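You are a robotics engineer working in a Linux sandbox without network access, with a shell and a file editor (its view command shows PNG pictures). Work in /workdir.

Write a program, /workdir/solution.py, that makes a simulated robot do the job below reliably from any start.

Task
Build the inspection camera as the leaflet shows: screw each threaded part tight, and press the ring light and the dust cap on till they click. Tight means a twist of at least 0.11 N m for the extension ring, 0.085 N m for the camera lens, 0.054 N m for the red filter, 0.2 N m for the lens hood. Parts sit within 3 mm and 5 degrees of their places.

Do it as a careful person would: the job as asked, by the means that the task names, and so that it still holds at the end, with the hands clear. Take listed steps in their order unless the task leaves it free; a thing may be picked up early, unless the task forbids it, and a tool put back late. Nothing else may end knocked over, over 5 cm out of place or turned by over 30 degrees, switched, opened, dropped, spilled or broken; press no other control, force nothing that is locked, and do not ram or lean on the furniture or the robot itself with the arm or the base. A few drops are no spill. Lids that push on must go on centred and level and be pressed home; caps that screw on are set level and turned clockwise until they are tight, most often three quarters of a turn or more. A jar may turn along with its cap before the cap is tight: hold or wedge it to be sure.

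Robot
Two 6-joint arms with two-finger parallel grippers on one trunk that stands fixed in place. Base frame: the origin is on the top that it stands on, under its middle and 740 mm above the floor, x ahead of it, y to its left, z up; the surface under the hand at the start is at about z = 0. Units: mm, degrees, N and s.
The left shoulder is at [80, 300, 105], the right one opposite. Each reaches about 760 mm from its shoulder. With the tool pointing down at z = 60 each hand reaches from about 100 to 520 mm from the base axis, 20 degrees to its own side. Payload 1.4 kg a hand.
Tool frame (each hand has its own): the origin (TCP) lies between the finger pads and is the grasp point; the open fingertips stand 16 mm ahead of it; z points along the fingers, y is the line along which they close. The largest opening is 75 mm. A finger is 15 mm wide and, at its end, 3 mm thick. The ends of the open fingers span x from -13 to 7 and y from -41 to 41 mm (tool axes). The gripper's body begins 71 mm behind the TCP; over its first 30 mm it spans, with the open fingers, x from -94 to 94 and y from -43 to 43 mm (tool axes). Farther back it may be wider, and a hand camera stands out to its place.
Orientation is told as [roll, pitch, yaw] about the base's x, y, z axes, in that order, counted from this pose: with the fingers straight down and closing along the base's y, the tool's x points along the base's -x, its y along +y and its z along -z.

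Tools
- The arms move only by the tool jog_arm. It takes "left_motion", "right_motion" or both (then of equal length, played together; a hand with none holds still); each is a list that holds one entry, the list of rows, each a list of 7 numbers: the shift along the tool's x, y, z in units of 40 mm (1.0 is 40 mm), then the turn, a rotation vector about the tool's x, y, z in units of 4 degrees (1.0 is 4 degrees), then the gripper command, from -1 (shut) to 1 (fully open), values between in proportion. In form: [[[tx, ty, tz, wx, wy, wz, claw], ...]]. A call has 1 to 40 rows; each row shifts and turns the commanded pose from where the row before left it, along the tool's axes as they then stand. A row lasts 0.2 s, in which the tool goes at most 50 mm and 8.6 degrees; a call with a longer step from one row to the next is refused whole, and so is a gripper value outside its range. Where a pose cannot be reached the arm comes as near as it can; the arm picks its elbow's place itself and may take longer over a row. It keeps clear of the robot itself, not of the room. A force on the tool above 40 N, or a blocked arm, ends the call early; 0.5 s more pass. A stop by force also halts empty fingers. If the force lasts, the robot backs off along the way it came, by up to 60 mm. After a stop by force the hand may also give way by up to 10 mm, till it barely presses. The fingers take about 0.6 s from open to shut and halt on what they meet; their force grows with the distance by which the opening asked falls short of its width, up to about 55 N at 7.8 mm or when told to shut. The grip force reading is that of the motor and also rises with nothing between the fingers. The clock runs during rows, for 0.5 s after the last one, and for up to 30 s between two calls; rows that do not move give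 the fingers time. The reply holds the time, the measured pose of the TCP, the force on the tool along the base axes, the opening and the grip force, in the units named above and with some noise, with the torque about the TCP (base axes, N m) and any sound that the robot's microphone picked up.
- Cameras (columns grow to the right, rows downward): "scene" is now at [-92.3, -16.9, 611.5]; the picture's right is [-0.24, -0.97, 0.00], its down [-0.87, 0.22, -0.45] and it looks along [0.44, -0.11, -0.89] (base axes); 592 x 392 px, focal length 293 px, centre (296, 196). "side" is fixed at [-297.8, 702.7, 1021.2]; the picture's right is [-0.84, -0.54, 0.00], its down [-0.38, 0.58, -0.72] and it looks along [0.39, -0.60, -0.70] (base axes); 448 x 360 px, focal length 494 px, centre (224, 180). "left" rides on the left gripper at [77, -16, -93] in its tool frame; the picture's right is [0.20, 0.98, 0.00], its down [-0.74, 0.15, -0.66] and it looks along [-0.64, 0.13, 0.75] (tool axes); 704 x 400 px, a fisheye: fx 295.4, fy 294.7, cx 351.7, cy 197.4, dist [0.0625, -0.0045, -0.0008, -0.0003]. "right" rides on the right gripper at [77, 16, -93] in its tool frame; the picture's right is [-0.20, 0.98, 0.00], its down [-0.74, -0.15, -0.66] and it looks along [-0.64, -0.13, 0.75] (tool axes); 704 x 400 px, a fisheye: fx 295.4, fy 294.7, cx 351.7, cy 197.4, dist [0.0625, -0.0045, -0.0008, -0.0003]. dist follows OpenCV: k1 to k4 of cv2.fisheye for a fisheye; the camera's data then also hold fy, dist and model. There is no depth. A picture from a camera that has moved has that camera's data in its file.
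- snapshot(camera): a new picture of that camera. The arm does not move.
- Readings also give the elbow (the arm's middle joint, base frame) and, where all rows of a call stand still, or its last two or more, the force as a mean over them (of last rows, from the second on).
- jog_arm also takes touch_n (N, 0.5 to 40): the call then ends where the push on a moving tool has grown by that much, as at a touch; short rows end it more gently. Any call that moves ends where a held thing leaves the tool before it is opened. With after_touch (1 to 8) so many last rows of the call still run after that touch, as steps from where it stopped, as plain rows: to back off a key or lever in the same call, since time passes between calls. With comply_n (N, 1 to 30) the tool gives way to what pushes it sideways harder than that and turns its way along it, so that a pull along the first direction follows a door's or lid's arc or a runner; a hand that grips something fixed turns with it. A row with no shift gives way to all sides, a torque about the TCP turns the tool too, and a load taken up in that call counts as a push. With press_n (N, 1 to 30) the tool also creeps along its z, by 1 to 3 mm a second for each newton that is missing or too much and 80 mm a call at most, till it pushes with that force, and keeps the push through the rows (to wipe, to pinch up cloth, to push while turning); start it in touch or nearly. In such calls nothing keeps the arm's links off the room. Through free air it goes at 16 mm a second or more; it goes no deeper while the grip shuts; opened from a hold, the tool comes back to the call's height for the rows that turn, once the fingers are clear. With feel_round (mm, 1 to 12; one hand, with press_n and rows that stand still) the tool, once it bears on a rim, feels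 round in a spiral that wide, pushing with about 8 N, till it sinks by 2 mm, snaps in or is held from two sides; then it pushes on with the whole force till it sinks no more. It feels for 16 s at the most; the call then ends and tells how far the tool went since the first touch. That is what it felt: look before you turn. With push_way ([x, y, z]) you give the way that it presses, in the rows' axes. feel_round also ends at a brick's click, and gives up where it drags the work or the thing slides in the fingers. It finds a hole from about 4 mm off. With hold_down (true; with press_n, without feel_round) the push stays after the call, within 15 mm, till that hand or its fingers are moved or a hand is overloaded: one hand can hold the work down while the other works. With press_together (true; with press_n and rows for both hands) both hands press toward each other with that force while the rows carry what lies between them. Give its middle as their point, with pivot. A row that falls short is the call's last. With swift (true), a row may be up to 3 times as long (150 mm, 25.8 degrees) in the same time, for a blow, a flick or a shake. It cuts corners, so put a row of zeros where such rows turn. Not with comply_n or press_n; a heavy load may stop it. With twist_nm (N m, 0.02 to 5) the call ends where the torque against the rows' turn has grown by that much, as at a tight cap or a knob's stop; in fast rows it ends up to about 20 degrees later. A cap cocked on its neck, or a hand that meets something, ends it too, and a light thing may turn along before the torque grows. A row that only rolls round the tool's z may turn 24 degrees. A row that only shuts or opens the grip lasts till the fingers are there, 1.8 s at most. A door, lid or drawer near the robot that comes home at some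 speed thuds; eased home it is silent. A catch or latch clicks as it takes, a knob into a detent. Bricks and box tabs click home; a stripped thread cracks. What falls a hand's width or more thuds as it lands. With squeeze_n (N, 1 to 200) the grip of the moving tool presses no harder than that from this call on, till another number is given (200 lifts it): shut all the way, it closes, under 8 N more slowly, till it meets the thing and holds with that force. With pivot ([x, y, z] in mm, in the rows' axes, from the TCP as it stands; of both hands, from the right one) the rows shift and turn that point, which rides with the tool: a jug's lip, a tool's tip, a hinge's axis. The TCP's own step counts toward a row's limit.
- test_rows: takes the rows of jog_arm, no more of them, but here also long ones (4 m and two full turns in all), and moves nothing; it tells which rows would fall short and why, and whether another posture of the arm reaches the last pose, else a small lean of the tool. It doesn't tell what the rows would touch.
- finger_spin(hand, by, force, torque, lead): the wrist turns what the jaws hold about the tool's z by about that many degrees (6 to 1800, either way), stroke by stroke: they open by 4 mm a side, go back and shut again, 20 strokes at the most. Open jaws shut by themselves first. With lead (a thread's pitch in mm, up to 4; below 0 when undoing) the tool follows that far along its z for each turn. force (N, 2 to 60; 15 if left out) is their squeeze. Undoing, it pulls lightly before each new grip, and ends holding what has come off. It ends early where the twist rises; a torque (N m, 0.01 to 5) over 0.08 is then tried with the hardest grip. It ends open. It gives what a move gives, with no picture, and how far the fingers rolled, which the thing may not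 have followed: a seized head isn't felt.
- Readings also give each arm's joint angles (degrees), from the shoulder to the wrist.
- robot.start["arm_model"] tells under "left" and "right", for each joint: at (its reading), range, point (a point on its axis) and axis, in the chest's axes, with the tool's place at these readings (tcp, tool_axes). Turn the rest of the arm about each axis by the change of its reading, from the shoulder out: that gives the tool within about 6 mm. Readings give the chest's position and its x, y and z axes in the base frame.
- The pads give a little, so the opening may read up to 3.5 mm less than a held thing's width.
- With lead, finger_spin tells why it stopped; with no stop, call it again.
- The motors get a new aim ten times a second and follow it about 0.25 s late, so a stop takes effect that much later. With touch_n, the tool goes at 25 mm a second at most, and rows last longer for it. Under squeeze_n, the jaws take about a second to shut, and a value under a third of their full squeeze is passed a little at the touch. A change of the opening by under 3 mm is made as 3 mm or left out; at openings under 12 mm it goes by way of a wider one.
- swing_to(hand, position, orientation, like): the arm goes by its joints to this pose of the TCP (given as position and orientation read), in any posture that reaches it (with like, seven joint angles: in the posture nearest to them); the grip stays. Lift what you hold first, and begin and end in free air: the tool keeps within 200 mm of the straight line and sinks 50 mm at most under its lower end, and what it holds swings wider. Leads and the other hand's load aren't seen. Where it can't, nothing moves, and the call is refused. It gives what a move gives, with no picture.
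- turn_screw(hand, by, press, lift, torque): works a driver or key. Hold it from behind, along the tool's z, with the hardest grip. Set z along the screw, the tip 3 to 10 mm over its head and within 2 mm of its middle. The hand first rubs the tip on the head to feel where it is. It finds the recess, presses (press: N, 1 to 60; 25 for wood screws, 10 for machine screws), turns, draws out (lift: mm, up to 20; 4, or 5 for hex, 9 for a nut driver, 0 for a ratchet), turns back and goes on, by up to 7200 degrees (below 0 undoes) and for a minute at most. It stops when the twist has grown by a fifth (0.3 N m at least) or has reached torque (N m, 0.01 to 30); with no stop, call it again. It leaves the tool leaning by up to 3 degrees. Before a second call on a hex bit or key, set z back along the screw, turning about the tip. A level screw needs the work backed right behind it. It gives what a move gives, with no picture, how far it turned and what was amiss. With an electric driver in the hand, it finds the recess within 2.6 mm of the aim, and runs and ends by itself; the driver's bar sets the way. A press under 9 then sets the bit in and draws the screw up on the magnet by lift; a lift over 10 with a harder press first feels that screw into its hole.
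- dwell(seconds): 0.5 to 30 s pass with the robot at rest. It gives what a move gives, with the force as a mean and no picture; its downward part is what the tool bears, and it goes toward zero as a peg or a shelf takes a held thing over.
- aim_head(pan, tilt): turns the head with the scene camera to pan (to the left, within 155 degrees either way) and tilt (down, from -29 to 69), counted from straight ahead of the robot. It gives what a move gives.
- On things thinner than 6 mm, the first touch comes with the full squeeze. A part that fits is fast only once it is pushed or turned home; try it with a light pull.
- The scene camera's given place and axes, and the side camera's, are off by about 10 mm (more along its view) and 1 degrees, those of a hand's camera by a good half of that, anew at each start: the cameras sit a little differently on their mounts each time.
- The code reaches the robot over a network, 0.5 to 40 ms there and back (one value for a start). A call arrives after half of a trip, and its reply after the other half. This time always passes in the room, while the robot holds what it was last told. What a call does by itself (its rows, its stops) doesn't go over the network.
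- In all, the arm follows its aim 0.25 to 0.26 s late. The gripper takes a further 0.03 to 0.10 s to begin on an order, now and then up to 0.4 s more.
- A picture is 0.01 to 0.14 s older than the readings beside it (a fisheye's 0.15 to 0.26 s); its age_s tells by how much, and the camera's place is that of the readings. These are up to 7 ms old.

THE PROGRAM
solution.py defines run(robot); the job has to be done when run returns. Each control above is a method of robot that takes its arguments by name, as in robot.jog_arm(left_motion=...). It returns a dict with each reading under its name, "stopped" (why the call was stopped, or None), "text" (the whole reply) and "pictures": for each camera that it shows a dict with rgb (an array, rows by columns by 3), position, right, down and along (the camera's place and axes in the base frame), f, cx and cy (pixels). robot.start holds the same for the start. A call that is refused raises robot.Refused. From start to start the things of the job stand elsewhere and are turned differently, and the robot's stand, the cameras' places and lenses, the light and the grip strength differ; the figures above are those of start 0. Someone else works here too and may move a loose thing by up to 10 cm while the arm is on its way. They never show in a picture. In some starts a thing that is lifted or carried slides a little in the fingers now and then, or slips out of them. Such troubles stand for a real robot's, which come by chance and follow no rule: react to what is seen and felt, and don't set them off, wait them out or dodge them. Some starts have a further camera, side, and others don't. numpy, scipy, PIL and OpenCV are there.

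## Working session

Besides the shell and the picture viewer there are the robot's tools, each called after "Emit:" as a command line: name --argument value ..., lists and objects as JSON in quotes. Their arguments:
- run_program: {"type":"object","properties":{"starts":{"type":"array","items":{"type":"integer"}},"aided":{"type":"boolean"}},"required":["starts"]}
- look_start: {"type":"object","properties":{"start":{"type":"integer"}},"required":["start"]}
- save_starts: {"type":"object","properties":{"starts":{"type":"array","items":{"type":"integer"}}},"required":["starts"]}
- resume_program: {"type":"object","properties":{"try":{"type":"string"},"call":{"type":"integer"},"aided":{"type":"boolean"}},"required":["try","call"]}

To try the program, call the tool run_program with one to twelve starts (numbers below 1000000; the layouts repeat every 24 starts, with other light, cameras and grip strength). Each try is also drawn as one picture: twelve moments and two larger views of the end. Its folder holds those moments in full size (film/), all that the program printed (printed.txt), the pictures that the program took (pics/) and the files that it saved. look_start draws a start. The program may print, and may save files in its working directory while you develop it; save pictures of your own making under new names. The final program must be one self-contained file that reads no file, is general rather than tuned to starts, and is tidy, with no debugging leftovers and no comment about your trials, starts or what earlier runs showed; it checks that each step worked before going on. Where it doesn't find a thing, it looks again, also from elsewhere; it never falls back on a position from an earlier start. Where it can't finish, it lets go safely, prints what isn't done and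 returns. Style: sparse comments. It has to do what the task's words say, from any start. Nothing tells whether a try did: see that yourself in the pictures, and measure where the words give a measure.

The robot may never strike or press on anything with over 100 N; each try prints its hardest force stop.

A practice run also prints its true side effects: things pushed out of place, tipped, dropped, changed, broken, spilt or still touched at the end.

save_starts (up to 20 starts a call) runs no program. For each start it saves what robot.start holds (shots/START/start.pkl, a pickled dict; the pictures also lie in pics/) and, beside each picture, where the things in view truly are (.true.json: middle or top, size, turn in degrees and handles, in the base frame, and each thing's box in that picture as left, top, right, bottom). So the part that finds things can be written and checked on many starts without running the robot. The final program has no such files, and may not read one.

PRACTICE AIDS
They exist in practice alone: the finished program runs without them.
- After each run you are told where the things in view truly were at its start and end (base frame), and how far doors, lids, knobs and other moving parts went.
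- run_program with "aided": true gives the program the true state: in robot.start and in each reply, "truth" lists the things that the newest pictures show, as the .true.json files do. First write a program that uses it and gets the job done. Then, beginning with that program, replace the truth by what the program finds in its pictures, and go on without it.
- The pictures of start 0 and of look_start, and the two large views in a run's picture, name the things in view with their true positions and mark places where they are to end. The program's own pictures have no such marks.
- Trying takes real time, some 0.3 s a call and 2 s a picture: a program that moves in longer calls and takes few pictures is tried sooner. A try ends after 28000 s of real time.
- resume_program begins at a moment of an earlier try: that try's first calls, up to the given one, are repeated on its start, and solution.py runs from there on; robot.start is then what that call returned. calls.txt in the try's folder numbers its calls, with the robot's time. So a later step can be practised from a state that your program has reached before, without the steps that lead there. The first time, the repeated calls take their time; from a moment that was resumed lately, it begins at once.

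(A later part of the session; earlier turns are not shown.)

```bash
cd /workdir && ls && wc -l src/*.py && cat final.py mk.sh
```

```text
an1.py
ba.py
base0.py
batch.py
cal.py
cl.py
common.py
dev1.py
dev2.py
dev3.py
devlog.py
devseed.py
dump.py
dv.sh
e1.py
e10.py
e11.py
e12.py
e13.py
e14.py
e2.py
e3.py
e4.py
e5.py
e5lib.py
e6.py
e7.py
e8.py
e9.py
ed.py
es.py
ex.py
exs
final.py
fingerfit.py
fingerfit2.py
fits.pkl
fm.py
fr.py
fr2.py
fv.py
geofit.py
getviews.py
hood.py
ins.py
jl.py
kin.py
kin0.py
kinfit.py
kinfit2.py
lay.py
mk.sh
mktrace.py
mont.py
mounts.pkl
o1
o2
p1.py
pics
pnp.pkl
replay.py
runs
sets
shadow.py
shots
showfit.py
sm.sh
solution.py
src
start0
swap.py
t1.py
t2.py
t_arm.py
t_box.py
t_col.py
t_ekf.py
t_ex.py
t_judge.py
t_leaf.py
t_near.py
t_sock.py
t_spot.py
tr.py
traces
tstat.py
v
  132 src/a_geometry.py
  199 src/b_vision.py
  156 src/c_parts.py
   80 src/d_belief.py
   85 src/d_spotting.py
  199 src/e_arm.py
  253 src/f_bench.py
  115 src/g_paths.py
  281 src/h_hands.py
  312 src/j_job.py
 1812 total
import ast,glob,re,builtins
s=''.join(open(f).read() for f in sorted(glob.glob('/workdir/src/[a-z]_*.py')))
drop=set()
for n in ast.walk(ast.parse(s)):
    if isinstance(n,ast.Expr) and isinstance(n.value,ast.Call) and getattr(n.value.func,'id','') in('log','log_fit','st'): drop|=set(range(n.lineno,n.end_lineno+1))
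s=''.join(l.rstrip()+'\n' for i,l in enumerate(s.splitlines(),1) if i not in drop and not l.rstrip().endswith('# DEV'))
s=re.sub(r'\n+(# -{20})',r'\n\n\n\1',s)
s=s.replace('taken = self.belief.observe(expected, keys, fit.pose, fit.information / 2, 60)','self.belief.observe(expected, keys, fit.pose, fit.information / 2, 60)')
s+='\n\ndef run(robot):\n    Job(robot).build()\n'
t=ast.parse(s);open('/workdir/solution.py','w').write(s)
names=[n for n in ast.walk(t)]
used={n.id for n in names if isinstance(n,ast.Name) and isinstance(n.ctx,ast.Load)}|{n.attr for n in names if isinstance(n,ast.Attribute) and isinstance(n.ctx,ast.Load)}
made={n.id for n in names if isinstance(n,ast.Name) and isinstance(n.ctx,ast.Store)}|{n.name for n in names if isinstance(n,(ast.FunctionDef,ast.ClassDef,ast.ExceptHandler))}|{(a.asname or a.name) for n in names if isinstance(n,(ast.Import,ast.ImportFrom)) for a in n.names}|{n.arg for n in names if isinstance(n,ast.arg)}
attrs={n.attr for n in names if isinstance(n,ast.Attribute) and isinstance(n.ctx,ast.Store)}
print('lines',s.count('\n'),'longest',max(map(len,s.splitlines())),'over 120:',sum(len(l)>120 for l in s.splitlines()))
print('unused',sorted(str(x) for x in (made|attrs)-used))
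print('undefined',{n.id for n in names if isinstance(n,ast.Name) and isinstance(n.ctx,ast.Load)}-made-set(dir(builtins)))
for f in names:
    if isinstance(f,ast.FunctionDef):
        sub=list(ast.walk(f));l={n.id for n in sub if isinstance(n,ast.Name) and isinstance(n.ctx,ast.Load)}
        u=({n.id for n in sub if isinstance(n,ast.Name) and isinstance(n.ctx,ast.Store)}|{a.arg for a in f.args.args})-l-{'_','self'}
        if u: print(' ',f.name,'never reads',u)
#!/bin/bash
cd /workdir; cat src/[a-z]_*.py devlog.py "$@" > solution.py; python3 -c "import ast;ast.parse(open('/workdir/solution.py').read())"
```

```bash
cd /workdir && cat src/h_hands.py
```

```text
# ---------------------------------------------------------------- handling the parts

STROKE = 108.0
LEAN = 40.0
PAD = 5.0  # from the fingertips back to the middle of a hold
# Places to search from: bearing outward and radius from the arm's foot, and roll.
VIEWS = ((-20, 170, -100), (-70, 200, -60), (-45, 270, 0), (0, 270, 0), (20, 170, 100), (55, 190, 100))


def jaw_gap(part):
    return min(WIDEST, part.width + 22)


def crosswise(arm, place, turn=0):
    return pose(place, rz(heading(place - arm.foot) + 100 + turn))


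class Hands(Bench):
    """Finds, picks up and sets down parts, with one arm at work at a time."""

    def __init__(self, robot):
        super().__init__(robot)
        self.active, self.offered, self.overview, self.setbacks = None, None, None, 0

    def choose(self, arm):
        if self.active not in (None, arm):
            self.retire()
        self.active = arm

    def space(self, arm, slide=0.0):
        if arm.holding:
            return Space(self, arm, load_points(arm.holding, self.belief.pose(arm.holding), slide))
        return Space(self, arm, hand_points(max(arm.width, arm.opening)))

    def route(self, arm, T):
        """A way to T; if possible, one that stays clear even if the load slides down."""
        slide = arm.holding.height - arm.holding.grip if arm.holding else 0
        for slide, clearance in dict.fromkeys([(slide, 14), (0, 14), (0, 10), (0, 5)]):
            space = self.space(arm, slide)
            for way in islice(space.routes(T, clearance), 6):
                if space.least(way)[1] > 50 * self.setbacks or arm.allows(way):
                    return way
        raise Trouble('there is no clear way')

    def travel(self, arm, T):
        self.choose(arm)
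        arm.follow(self.route(arm, T))
        if not arm.load():
            arm.reset_aim()

    def retire(self):
        if self.active:
            self.travel(self.active, self.parking(self.active))
        self.active = None

    def missing(self):
        known = [part.whole for part in self.placed] + [self.offered]
        return [part for part in PARTS if self.base_of(part) is part and part not in known]

    def find_leaflet(self):
        self.leaflet = spot_leaflet(self.overview, self.overview.given @ self.belief.pose(SCENE))

    def scan_with_head(self, pan, leniency):
        self.robot.aim_head(pan=pan, tilt=58 if pan else 62)
        picture = Picture(self.robot.snapshot(camera=SCENE)['pictures'][SCENE])
        if not pan:
            self.overview = picture
            self.find_leaflet()
        self.scan(picture, lambda: picture.given @ self.belief.pose(SCENE), [SCENE], self.missing(), leniency)

    def scan_with_hand(self, arm):
        picture, wanted = self.view(arm), self.missing()
        self.scan(picture, arm.camera, arm.keys, wanted, 5)
        for part in wanted:
            if part in self.placed and part not in self.upset and not self.sight(arm, picture, part, 15):
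                self.placed.remove(part)

    def find(self):
        """Looks for the parts whose places are unknown: with the head, then with each hand from several places."""
        for leniency in (1, 2.5):
            self.retire()
            for pan in (0, -35, 35):
                self.scan_with_head(pan, leniency)
                if not self.missing():
                    return
            for arm, (bearing, radius, roll) in [(arm, view) for views in (VIEWS[:1], VIEWS[1:]) for arm in self.arms for view in views]:
                side = SIDE[arm.hand]
                T = arm.pointing(arm.foot + rz(side * bearing) @ [radius, 0, 135], side * roll)
                if (self.space(arm).room(T) > (14, 0)).all():
                    self.travel(arm, T)
                    self.scan_with_hand(arm)
                    if self.missing() and (bearing, radius, roll) == VIEWS[0]:
                        self.scan_with_head(35 * side, leniency)
                    if not self.missing():
                        return
        raise Trouble('not found: ' + ', '.join(part.name for part in self.missing()))

    def survey(self, arm):
        """Looks at one part from three sides, which shows how the arm's readings are off."""
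        space = Space(self, arm, hand_points(WIDEST))

        def views(part):
            return [arm.pointing(self.place_of(part) + max(z, self.top(part) + 35) * UP, roll)
                    for z, roll in ((125, 0), (100, -90), (100, 90))]

        part = min(self.placed, key=lambda part: abs(length(self.place_of(part) - arm.foot) - 270) + self.top(part)
                   - 20 * min(*space.least(views(part)), 20))
        for k in range(3):
            if (space.room(views(part)[k]) > (12, 0)).all():
                self.travel(arm, views(part)[k])
                self.look(arm, part)
        self.surveyed.append(arm)
        self.find_leaflet()

    def gripping(self, arm, part, T, roll, lean=0.0):
        """The tool pose that has the fingers on a part at T, square to its sides if it is not round."""
        height = max(part.grip, self.top() - 82) if part is BODY else part.grip
        point = apply(T, (height + PAD) * UP)
        if part.period:
            roll += wrap(heading(T[:3, 0]) - heading(point - arm.foot) - roll, min(part.period, 180))
        return arm.pointing(point, roll, lean) @ pose((PAD - FINGERTIP) * UP)

    def best_of(self, arm, part, options, rise):
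        """Of some (cost, tool pose), the best that leaves the open hand room from rise above it on, or None."""
        space, ranked = Space(self, arm, hand_points(jaw_gap(part)), [part]), []
        for cost, T in options:
            way = [pose(z * UP) @ T for z in (rise, rise / 2, 0)]
            if space.room(T)[0] > 3:
                room, own = space.least(way)
                if room > 3 + 10 * abs(T[2, 0]) and own > -45:
                    ranked.append((cost - min(room, 16) - min(own, 6) / 3, own, way))
        margin = (5, 7, 3, 8, 1)[self.setbacks % 5]
        for _, own, way in sorted(ranked, key=lambda entry: entry[0])[:6]:
            if own > 5 + 50 * self.setbacks:
                return way[-1]
            self.choose(arm)
            approach = next(space.routes(way[0]), None) or next(space.routes(way[0], 10), None)
            around = [pose(rz(angle) @ [margin, 0, -2]) @ way[-1] for angle in (0, 90, 180, 270)]
            if approach and arm.allows(approach, way + around):
                return way[-1]
        return None

    def grasp(self, arm, part, T, leans=(0,)):
        """The best stance for picking up a part at T, or None."""
        rolls = np.arange(-135, 136, 90) if part.period else np.arange(-STROKE, STROKE + 1, 12)
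        options = [(abs(roll - STROKE) / 100 + abs(lean) / 5, self.gripping(arm, part, T, roll, lean))
                   for roll in rolls for lean in leans]
        if part.period == 360:
            options = [(cost, tool) for cost, tool in options[1:3] if tool[:3, 2] @ T[:3, 0] < 0.1]
        best = self.best_of(arm, part, options, max(45, (self.top() if part is BODY else part.height) - part.grip + 10))
        return None if best is None else arm.stance(best @ pose((FINGERTIP - PAD) * UP))

    def reach_for(self, arm, part, stance):
        """Lowers the open hand round the part, looking on the way whether it is still there."""
        def goal(rise):
            return arm.raised(self.gripping(arm, part, self.pose_of(part), *stance), rise)

        def check(slack):
            self.look(arm, self.base_of(part), slack)
            if length((goal(0) - arm.tool())[:2, 3]) > slack or self.missing():
                raise Trouble('something has been moved')

        arm.width, clear = jaw_gap(part), self.top(part) + 7 + FINGERTIP - goal(0)[2, 3]
        self.travel(arm, goal(max(clear + 22, 65)))
        check(20)
        arm.move(goal(clear), 12)
        arm.settle(goal(clear), across=2, along=3)
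        check(6)
        arm.move(goal(1), 6)
        check(6)
        arm.settle(goal(0), across=1.0)

    def shut_on(self, arm, part, squeeze=200.0):
        arm.grip(0, squeeze)
        if abs(arm.opening + 1 - part.width) > 3:
            log('bad grip', arm.opening)
            raise Lost(part)

    def pick(self, arm, part, stance):
        self.reach_for(arm, part, stance)
        self.shut_on(arm, part, 200 if part.weight else 45)
        self.note_pick(arm, part)
        log('picked', part.name, arm.hand, *stance, arm.opening)
        arm.move(arm.raised(arm.tool(), 25), 10)
        self.look(arm, part)

    def carrying(self, arm, place, roll):
        """The tool pose that stands the held part upright with its foot at place."""
        held = self.belief.pose(arm.holding)
        lean = np.clip(np.degrees(np.arctan2(held[0, 2], -held[2, 2])), -LEAN, LEAN)
        return arm.pointing(place, roll, lean) @ pose(-held[:3, 3])

    def foot(self, arm):
        return apply(arm.tool(), self.belief.pose(arm.holding)[:3, 3])

    def set_down(self, arm, place, roll):
        part = arm.holding

        def above(height):
            T = self.carrying(arm, place, roll)
            return pose((height - apply(T, load_points(part, self.belief.pose(part)))[:, 2].min()) * UP) @ T

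        self.travel(arm, arm.raised(above(25)))
        self.look(arm, part)
        arm.move(above(6), 10)
        arm.move(above(-1), 2)
        arm.follow([arm.tool()], push=6)
        level = (arm.tool() @ self.belief.pose(part) @ part.lie)[2, 2] > 0.995
        self.note_put(arm, part)
        self.let_go(arm, part)
        if level:
            self.look(arm, part)
            self.upset.discard(part)
        else:
            self.note_shape(part, part.whole, self.belief.pose(part), 10 * SIDEWAYS)

    def let_go(self, arm, part):
        arm.holding = None
        arm.relax()
        arm.grip(jaw_gap(part))
        arm.move(arm.raised(arm.tool(), self.top(part) + FINGERTIP + 16 - arm.tool()[2, 3]), 8)

    def free_places(self, part, gap):
        posts = np.array([post for other in self.placed if other is not part for post in self.posts(other)]).reshape(-1, 4)
        return [place for place in TABLE[125:247:8, 104:467:8].reshape(-1, 3)
                if (length(place[:2] - posts[:, :2]) > part.reach + posts[:, 2] + gap).all()]

    def open_places(self, part, near):
        """Places within easy reach, the roomiest and nearest first."""
        return [place for gap in (50, 35, 20) for place in sorted(self.free_places(part, gap), key=lambda at: length(at - near))
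                if 190 < min(length(place - arm.foot) for arm in self.arms) < 380]

    def carry(self, part, places, tipped=None):
        """Takes part to the first of the places where one hand can put it, leaning the hand if it has to.

        To leave it tipped, the hand leans one way to pick it up and the other way to set it down."""
        arms = sorted(self.arms, key=lambda arm: length(self.place_of(part) - arm.foot))
        for leans in ((LEAN,), (-LEAN,)) if tipped else ((0,), (15, -15, 30, -30), (LEAN, -LEAN)):
            stances = [(arm, stance) for arm in arms for stance in [self.grasp(arm, part, self.pose_of(part), leans)] if stance]
            for place in places() if stances else ():
                for arm, (roll, lean) in stances:
                    there = self.grasp(arm, tipped or part, crosswise(arm, place), [-lean if tipped else lean])
                    if there:
                        self.pick(arm, part, (roll, lean))
                        if tipped:
                            holds = [self.belief.pose(part) @ pose(axes=rz(yaw)) @ part.lie @ inverse(tipped.lie) for yaw in (0, 180)]
                            self.note_shape(part, tipped, min(holds, key=lambda T: T[2, 2]), np.ones(6))
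                            arm.holding = tipped
                        self.set_down(arm, place, there[0])
                        log('carried', part.name, arm.hand, place)
                        return True
        return False

    def examine(self, part):
        place, views = self.place_of(part), []
        arms = sorted(self.arms, key=lambda arm: abs(length(place - arm.foot) - 300))
        for shift, arm, roll in product((0, 45, 90), arms, (-70, 0, 70, 105, -105)):
            inward = unit(arm.foot * 0.6 + [250, 0, 0] - place)
            T = arm.raised(arm.pointing(place + shift * inward + (62 + 2 * part.radius) * UP, roll))
            if len(views) < 3 and (self.space(arm).room(T) > (14, 0)).all():
                arm.width = WIDEST
                self.travel(arm, T)
                views.append((self.view(arm), arm.camera()))
                log('VIEW', part.name, arm.hand)
        if not views:
            raise Lost(part)
        self.judge(part, views)

    def stand_up(self, part):
        """Tips a fallen part by a quarter turn, or else turns it to where a hand can do that."""
        places = partial(self.open_places, part, self.place_of(part))

        def roomy():
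            return (place for place in places() for arm in self.arms
                    if all(self.grasp(arm, part, crosswise(arm, place, turn), [LEAN]) for turn in (0, 180)))

        tipped = ON_SIDE[part.whole] if part.pitch == 180 else part.whole
        if not (self.carry(part, places, tipped) or self.carry(part, roomy)):
            raise Lost(part)
```

```bash
cd /workdir && cat src/j_job.py src/g_paths.py
```

```text
# ---------------------------------------------------------------- the job

THREAD = 1020.0  # degrees that a thread runs freely, at the least
FREE_TWIST = 0.145
EASY_PUSH = 9


class Job(Hands):
    def __init__(self, robot):
        super().__init__(robot)
        self.todo, self.seated, self.turned = list(PARTS[1:]), False, 0.0

    def stroke(self, arm, part, place):
        """The widest span of rolls in which the arm can fit part to a body at place, highest first."""
        space = Space(self, arm, hand_points(jaw_gap(part)), [BODY, part])
        above = max(other.seat + other.height for other in PARTS[:PARTS.index(part)])
        low, high = (place + (z + part.grip + FINGERTIP) * UP for z in (part.seat, above + 14))
        spans = [[]]
        for roll in np.arange(STROKE, -STROKE - 1, -18):
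            if space.least([arm.pointing(at, roll) for at in (low, low + 4 * UP if spans[-1] else high)]).min() > 0:
                spans[-1].append(roll)
            else:
                spans.append([])
        span = max(spans, key=len)
        return (span[0], span[-1]) if len(span) > (5 if part.twist else 2) else None

    def seat_body(self, must_move):
        """Moves the body to where the hands work well and the fewest parts need handing over."""
        here, loose = self.place_of(BODY), [self.place_of(part) for part in self.placed if part is not BODY]

        def cost(place):
            builders = [arm for arm in self.arms if 185 < length(place - arm.foot) < 352]
            handed = sum(all(length(other - arm.foot) > 440 for arm in builders) for other in loose)
            crowding = sum(max(0, 110 - length(self.place_of(part) - place)) / 40
                           for part in self.placed if part not in (BODY, EXTENSION, LENS))
            return (handed + crowding * (1 + 9 * must_move) + 20 * (not builders) + max(0, 185 - length(place)) / 30
                    + (place is not here) + length(place - here) / 400)

        def suitable():
            for place in sorted(self.free_places(BODY, 12) + [here] * (not must_move), key=cost):
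                if any(all(self.stroke(arm, part, place) for part in self.todo) for arm in self.arms):
                    yield place

        moved = next(suitable(), here) is not here and self.carry(
            BODY, lambda: (place for place in suitable() if length(place - here) > 15))
        self.seated = True
        return moved

    def over(self, arm, roll, height, aside=0.0):
        return self.carrying(arm, self.place_of(BODY) + (self.top() + height) * UP + aside, roll)

    def check_offer(self, arm, reach):
        part, place = arm.holding, self.place_of(BODY)
        self.look(arm, BODY, reach)
        held = self.belief.pose(part)
        if length(self.place_of(BODY) - place) > 25:
            raise Trouble('the camera body has been moved')
        if held[2, 3] > part.grip + FINGERTIP + 6 or tilt(held) > 6:
            raise Trouble(f'the {part.name} has slid in the fingers')

    def present(self, arm, roll):
        """Brings the held part beside the camera and then over it."""
        across = self.over(arm, roll, 0)[:3, 1]
        sides = [arm.raised(self.over(arm, roll, 0, side * across), 20) for side in (-62, 62)]
        sides = [T for T in sides if (self.space(arm).room(T) > (8, 0)).all()]
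        if sides:
            self.travel(arm, min(sides, key=lambda T: length(T[:3, 3] - arm.foot)))
            self.check_offer(arm, 15)
        self.travel(arm, arm.raised(self.over(arm, roll, 0), 18))
        self.check_offer(arm, 6)

    def off_axis(self, arm):
        return (self.foot(arm) - self.place_of(BODY)) * [1, 1, 0]

    def stir(self, arm, height, radius, twist, lead=0.0):
        """Circles the held part under a light push; turning it meanwhile lets it slide into its seat."""
        roll, centre = arm.stance()[0], self.place_of(BODY) + min(height, self.foot(arm)[2]) * UP + lead
        arm.follow([self.carrying(arm, centre + rz(60 * k) @ [share * radius, 0, 0], roll - twist * (k + 1) / 9)
                    for k, share in enumerate([0.5] + [1] * 6 + [0.5, 0])], push=4)
        st(self, arm, arm.holding, 'stirred')

    def insert(self, arm, part, roll):
        """Centres the held part and lowers it into its seat; it is lifted again if it ends up on the rim."""
        top = self.top()
        for radius in (1.2, 2.2, 3.2):
            arm.move(self.over(arm, roll, 8), 6)
            for _ in range(2):
                self.check_offer(arm, 3)
                arm.settle(self.over(arm, roll, 4), self.belief.pose(part)[:3, 3], along=1.8)
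            st(self, arm, part, 'over')
            arm.move(self.over(arm, roll, -2), 1.5)
            st(self, arm, part, 'down')
            self.stir(arm, top, radius, 18)
            if top - self.foot(arm)[2] < min(3.5, 0.35 * (top - part.seat)):
                self.stir(arm, top, radius, 18, -0.8 * self.off_axis(arm))
            height, now = self.foot(arm)[2] - top, arm.stance()[0]
            if part.seat > top - 5:
                arm.turn(self.over(arm, now, height), self.place_of(BODY), now - roll + 72, 6, EASY_PUSH)
                self.belief.loosen(BODY, JOSTLE)
                self.look(arm, BODY)
                st(self, arm, part, 'deep')
                if length(self.off_axis(arm)) < 4:
                    break
                arm.turn(arm.tool(), self.foot(arm), -72, 6)
            elif height < -3:
                arm.move(self.over(arm, roll, min(height, part.seat + 3 - top)), 4)
                st(self, arm, part, 'deep')
                self.stir(arm, part.seat + 6, 1.5, 30)
                break
            log('again', self.foot(arm) - self.place_of(BODY))
        else:
            raise Trouble(f'the {part.name} does not go in')
        arm.holding, self.turned = None, 54.0
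        self.placed.remove(part)
        self.upset.discard(part)
        self.stack[part] = part.seat + (4 if part is LIGHT else 1)

    def screw(self, arm, part, first, last):
        """Screws the part on. A thread that stops early may only be binding, so it is tried with fresh grips."""
        T, stops = arm.tool(), 0
        while True:
            before = self.turned
            T = self.turn_till_tight(arm, part, T, first, last)
            stops = 1 if self.turned > before + 30 else stops + 1
            log('tight after', self.turned)
            if self.turned > THREAD or stops == 3:
                break
            T = self.regrip(arm, part, max(last + 60, first - 45 * stops))
        if self.turned < 0.6 * THREAD and self.setbacks < 3:
            arm.turn(T, self.place_of(BODY), arm.stance(T)[0] - first, 4, EASY_PUSH)
            raise Lost(part)

    def turn_till_tight(self, arm, part, T, first, last):
        """Turns stroke by stroke until the part twice takes well over the twist asked; the push holds the body."""
        wanted, push, tight = max(0.24, 1.65 * part.twist), EASY_PUSH, 0
        for _ in range(70):
            dragged = length((arm.tool() - T)[:2, 3]) > 10
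            if arm.stance(T)[0] - last < 12 or dragged:
                T = self.regrip(arm, part, first)
            angle = min(72 if self.turned < THREAD - 42 else 24, arm.stance(T)[0] - last) if push == EASY_PUSH else 11
            centre = self.place_of(BODY)
            arm.turn(T, centre, angle, 6 if angle > 24 else 2, push)
            T, twist = pose(centre, rz(-angle)) @ pose(-centre) @ T, arm.twist()
            self.turned += angle * (twist < FREE_TWIST)
            self.stack[part] = part.seat + 1
            st(self, arm, part, '  turned %d p%d tw%.2f' % (self.turned, push, twist))
            tight = tight + 1 if twist > wanted and push > EASY_PUSH else 0
            if tight == 2:
                return T
            if not tight:
                push = min(26, push + 6) if twist >= FREE_TWIST or dragged else EASY_PUSH
            if self.turned > 1.5 * THREAD:
                break
        self.turned = 0.7 * THREAD
        raise Trouble(f'the {part.name} does not get tight')

    def regrip(self, arm, part, roll):
        arm.relax()
        arm.grip(part.width + 16)
        self.belief.loosen(BODY, JOSTLE)
        if length((self.gripping(arm, part, self.pose_of(part), roll) - arm.tool())[:2, 3]) > 5:
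            self.look(arm, BODY, 15)
            arm.move(self.gripping(arm, part, self.pose_of(part), arm.stance()[0]), 4)
        now = arm.stance()[0]
        arm.turn(pose(UP) @ self.gripping(arm, part, self.pose_of(part), now), self.place_of(BODY), now - roll, 8)
        arm.reset_aim()
        self.look(arm, BODY, ignoring=None if part.twist else part)
        arm.settle(self.gripping(arm, part, self.pose_of(part), roll), across=0.9)
        self.shut_on(arm, part)
        return arm.tool()

    def press(self, arm, part):
        """Pushes harder and harder until the part clicks."""
        T = arm.tool()
        for force in (12, 18, 23, 28, 32, 36):
            if not arm.clicked:
                T[2, 3] = arm.tool()[2, 3] - 1
                arm.follow([T], push=force)
                st(self, arm, part, '  press %d' % force)

    def fasten(self, arm, part, first, last):
        if part is LIGHT:
            self.regrip(arm, part, arm.stance()[0])
        else:
            self.shut_on(arm, part)
        if part.twist:
            self.screw(arm, part, first, last)
        elif part.clicks:
            self.press(arm, part)
        else:
            arm.turn(arm.tool(), self.place_of(BODY), min(20, arm.stance()[0] - last), 4, 6)
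        st(self, arm, part, 'done')
        self.stack[part] = part.seat
        self.let_go(arm, part)
        self.belief.loosen(BODY, JOSTLE)
        felt = part.twist or part.clicks and arm.clicked
        if felt:
            self.todo.remove(part)
        off = self.measure(arm, part)
        log('MOUNTED', tru(part, BODY))
        if not felt:
            if off is None or length(off[:2]) > 2.5 or off[2] > 2.5 - part.clicks or length(off[3:5]) > 5:
                raise Lost(part)
            self.todo.remove(part)

    def seek_on_camera(self, arm, part, roll):
        """A part that got away may have stayed on the camera."""
        self.travel(arm, arm.raised(arm.pointing(self.place_of(BODY) + (self.top() + 25) * UP, roll), 35))
        off, self.offered = self.measure(arm, part), None
        if off is None:
            return self.upset.add(part)
        self.upset.discard(part)
        if length(off[:2]) < 6 and off[2] < 14:
            self.stack[part], self.offered = part.seat + max(off[2], 0), part
        else:
            self.belief.reset(part, [3, 3, 2, 3, 3, 0], self.pose_of(BODY) @ pose(part.seat * UP) @ nudge(off))
            self.placed.append(part)

    def put_aside(self, arm):
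        part, here = arm.holding, arm.tool()[:3, 3] * [1, 1, 0]
        for place in self.open_places(part, here):
            stance = self.grasp(arm, part, pose(place), arm.stance(self.carrying(arm, place, 0))[1:])
            if stance:
                return self.set_down(arm, place, stance[0])
        raise Trouble(f'there is no room for the {part.name}')

    def advance(self, part):
        """One step toward having part on the camera."""
        if self.missing():
            return self.find()
        for arm in self.arms:
            if arm.holding:
                return self.put_aside(arm)
            if arm not in self.surveyed:
                return self.survey(arm)
        for loose in self.placed:
            if loose in self.upset:
                return self.examine(loose)
            if loose.whole is not loose:
                return self.stand_up(loose)
        if not self.seated:
            return self.seat_body(must_move=False)
        body = self.place_of(BODY)
        arms = sorted(self.arms, key=lambda arm: length(self.place_of(part) - arm.foot) + length(body - arm.foot))
        builders = {arm: span for arm in arms for span in [self.stroke(arm, part, body)] if span}
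        for arm, (first, last) in builders.items():
            if self.base_of(part) not in self.placed:
                return self.seek_on_camera(arm, part, first)
            if part in self.stack:
                self.reach_for(arm, part, [max(last + 20, first - 90 * (self.setbacks % 2))])
                return self.fasten(arm, part, first, last)
            stance = self.grasp(arm, part, self.pose_of(part))
            if stance:
                self.pick(arm, part, stance)
                self.offered, arm.clicked = part, False
                self.present(arm, first)
                self.insert(arm, part, first)
                return self.fasten(arm, part, first, last)

        def handy():
            places = [place for place in self.free_places(part, 25) if length(place - body) > 115
                      and any(185 < length(place - arm.foot) < 410 for arm in builders)]
            places.sort(key=lambda place: length(place - self.place_of(part)))
            return (place for place in places if any(self.grasp(arm, part, pose(place)) for arm in builders))

        if builders and self.carry(part, handy):
            return
        if builders and length(self.place_of(part) - body) > 150 or not self.seat_body(must_move=True):
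            raise Lost(part)

    def recover(self, trouble):
        """Takes the load off the hand at work and lifts it."""
        if isinstance(trouble, Lost):
            self.note_loss(trouble.part)
        arm = self.active
        if arm and length((arm.tool() - self.parking(arm))[:3, 3]) > 30:
            if not arm.holding:
                arm.relax()
                arm.grip(max(arm.width, jaw_gap(self.todo[0] if self.todo else CAP), arm.opening + 16 * (arm.width == 0)))
            arm.move(arm.raised(arm.tool(), 60), 8)

    def attempt(self, step):
        """Runs a step; if it goes wrong, brings the robot back to where it can go on."""
        for _ in range(3):
            try:
                return step()
            except (Trouble, self.robot.Refused) as trouble:
                log('TROUBLE', trouble, tru(*self.todo[:1], BODY))
                self.setbacks += 1
                step = partial(self.recover, trouble)

    def wake(self):
        for arm in self.arms:
            arm.swing(arm.joints(self.parking(arm)))
            self.find_fingers(arm)

    def build(self):
        self.wake()
        for part in PARTS[1:]:
            self.setbacks = 0
            for _ in range(32):
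                if part in self.todo and self.setbacks < 7:
                    self.attempt(partial(self.advance, part))
            if part in self.todo:
                break
        for arm in self.arms * 2:
            if arm.holding:
                self.attempt(partial(self.put_aside, arm))
        self.attempt(self.retire)
        print('Not mounted: ' + ', '.join(part.name for part in self.todo) if self.todo else 'The camera is built.')

# ---------------------------------------------------------------- keeping clear

def hand_points(opening):
    points = [(x, y, z) for x in np.linspace(-94, 94, 9) for y in (-43, 0, 43) for z in (-68, -105)]
    points += [(x, y, z) for x in (-80, -10) for y in (-35, 35) for z in (-140, -180)]
    for z, back, thickness in ((FINGERTIP, -4, 3), (3, -16, 5), (-11, -31, 8), (-26, -49, 14), (-41, -66, 20),
                               (-60, -88, 30)):
        for share in np.linspace(0, 1, 2 + int(-back / 16)):
            points += [(7 + share * (back - 7), side * (opening / 2 + (1 - share) * thickness), z) for side in (-1, 1)]
        points += [(7, side * opening / 2, z) for side in (-1, 1)]
    return np.array(points)


def load_points(part, held, slide=0.0):
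    corners = apply(held, part.corners)
    return np.vstack([hand_points(part.width), corners, corners + slide * UP])


def off_posts(points, posts):
    """Distance from the nearest of some upright cylinders (x, y, radius, top)."""
    return np.maximum(length(points[:, None, :2] - posts[:, :2]) - posts[:, 2], points[:, 2:] - posts[:, 3]).min()


def off_pole(points):
    return np.hypot(points[:, 0] + 0.22 * (points[:, 2] - 50), points[:, 1]).min() - 26


def off_sheet(points):
    return np.maximum(0.45 * points[:, 2] - 0.89 * points[:, 0] - 4, np.abs(points[:, 1]) - 225).min()


def crossings(start, end):
    """Ways between two (radius, bearing, z, roll, lean) that rise, cross by at most one stop, and sink."""
    lowest, ways = max(start[2], end[2]), [[start, end]]
    for z in [lowest] + [z for z in (95, 120, 145, 170) if z > lowest + 8]:
        stops = [np.array([radius, bearing, z, roll, 0]) for radius in (190, 250, 310) for roll in (start[3], end[3])
                 for bearing in np.linspace(start[1], end[1], 3)]
        for rise, sink in ((z, z), (z, end[2]), (start[2], z), (start[2], end[2])):
            for nearest in (0, 180):
                first, last = (np.r_[max(s[0], nearest), s[1], level, s[3:]] for s, level in ((start, rise), (end, sink)))
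                ways += [[start, first, last, end]] + [[start, first, stop, last, end] for stop in stops]
    ways = dict.fromkeys(tuple(tuple(next(stops)) for _, stops in groupby(way, lambda stop: tuple(stop.round()))) for way in ways)
    return sorted(ways, key=lambda way: length(np.diff(way, axis=0) * [1, 5, 1, 1, 1]).sum())


class Space:
    """The free room for one hand, given as points in its tool frame."""

    def __init__(self, bench, arm, points, without=()):
        self.arm, self.points = arm, points
        self.leaflet = pose([0 if bench.surveyed else 30, 0, 0]) @ inverse(bench.leaflet)
        self.feet = [other.foot for other in bench.arms]
        posts = [(0, 0, 50, 55), (0, 0, 36, 105)]
        posts += [(*other.foot[:2], 45, 120) if other is arm else (*other.foot[:2], 90, 450) for other in bench.arms]
        for part in bench.placed:
            if part not in without and all(part is not other.holding for other in bench.arms):
                posts += bench.posts(part)
        if BODY not in bench.placed and len(bench.stack) > 2:
            posts.append((*bench.place_of(BODY)[:2], 130, bench.top()))
        self.posts = np.array(posts, float)
        self.guarded = np.array([(0, 0, 59, 147)] + [(x, y, *size) for x, y, _ in self.feet for size in ((80, 126), (49, 400))])

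    def room(self, T):
        """How far the hand at T is from other things, and from where the robot may hold it off itself."""
        q = self.arm.joints(T)
        if joint_room(q) < 2.5:
            return np.array([-100, -100])
        reading, joints, axes = linkage(self.arm.hand, q)
        points, read = apply(T, self.points), apply(reading, self.points)
        motor = joints[4:5] + 80 * SIDE[self.arm.hand] * axes[4]
        leaflet = min(off_sheet(apply(self.leaflet, points)), off_sheet(apply(self.leaflet, motor)) - 36)
        plate = (np.abs(read[:, None] - self.feet) - [52, 117, 80]).max(-1).min()
        table = points[self.points[:, 2] < 0, 2].min() + 6
        return np.array([min(off_posts(points, self.posts), off_pole(points), leaflet, table),
                         min(off_posts(read, self.guarded), off_pole(read), off_pole(motor) - 36, plate)])

    def least(self, poses):
        return np.min([self.room(T) for T in poses], axis=0)

    def polar(self, T):
        offset = T[:3, 3] - self.arm.foot
        roll, lean = self.arm.stance(T)
        return np.array([length(offset[:2]), heading(offset), offset[2], np.clip(roll, -119, 119), lean])

    def pose_at(self, radius, bearing, z, roll, lean):
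        return self.arm.raised(self.arm.pointing(self.arm.foot + rz(bearing) @ [radius, 0, z], roll, lean))

    def leg(self, a, b, needed):
        """Poses from a to b round the arm's foot, closer together where there is less room; None if there is too little."""
        rows = max(length((b - a)[:3] / [20, 4, 20]), length((b - a)[3:]) / 7, abs((b - a)[1:4:2].sum()) / 7, 0.1)
        poses, done, pace = [], 0.0, 0.4
        while done < rows:
            done = done + pace if done + 1.3 * pace < rows else rows
            poses.append(self.pose_at(*(a + (b - a) * done / rows)))
            room = self.room(poses[-1])
            if (room < needed(poses[-1])).any():
                return None
            pace = np.clip(room[0] / 22, 0.25, 1)
        return poses

    def routes(self, T, clearance=14):
        """Ways to T, the shortest first, that keep the clearance wherever their ends allow it."""
        start, end, tight = self.polar(self.arm.tool()), self.polar(T), clearance < 14
        ends = [(P, self.room(P) - [1.5, 1 + 2 * tight]) for P in (self.pose_at(*start), T)]

        def needed(P):
            return np.min([(clearance, -8 * tight)] + [np.maximum(room + 0.25 * length((P - at)[:2, 3]), -60)
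                                                       for at, room in ends], axis=0)

        leg = cache(lambda a, b: self.leg(np.array(a), np.array(b), needed))
        for way in crossings(start, end):
            legs = list(zip(way, way[1:] or way))
            if ends[1][1][0] > 0 and all(leg(a, b) for a, b in legs):
                yield [step for a, b in legs for step in leg(a, b)][:-1] + [T]
```

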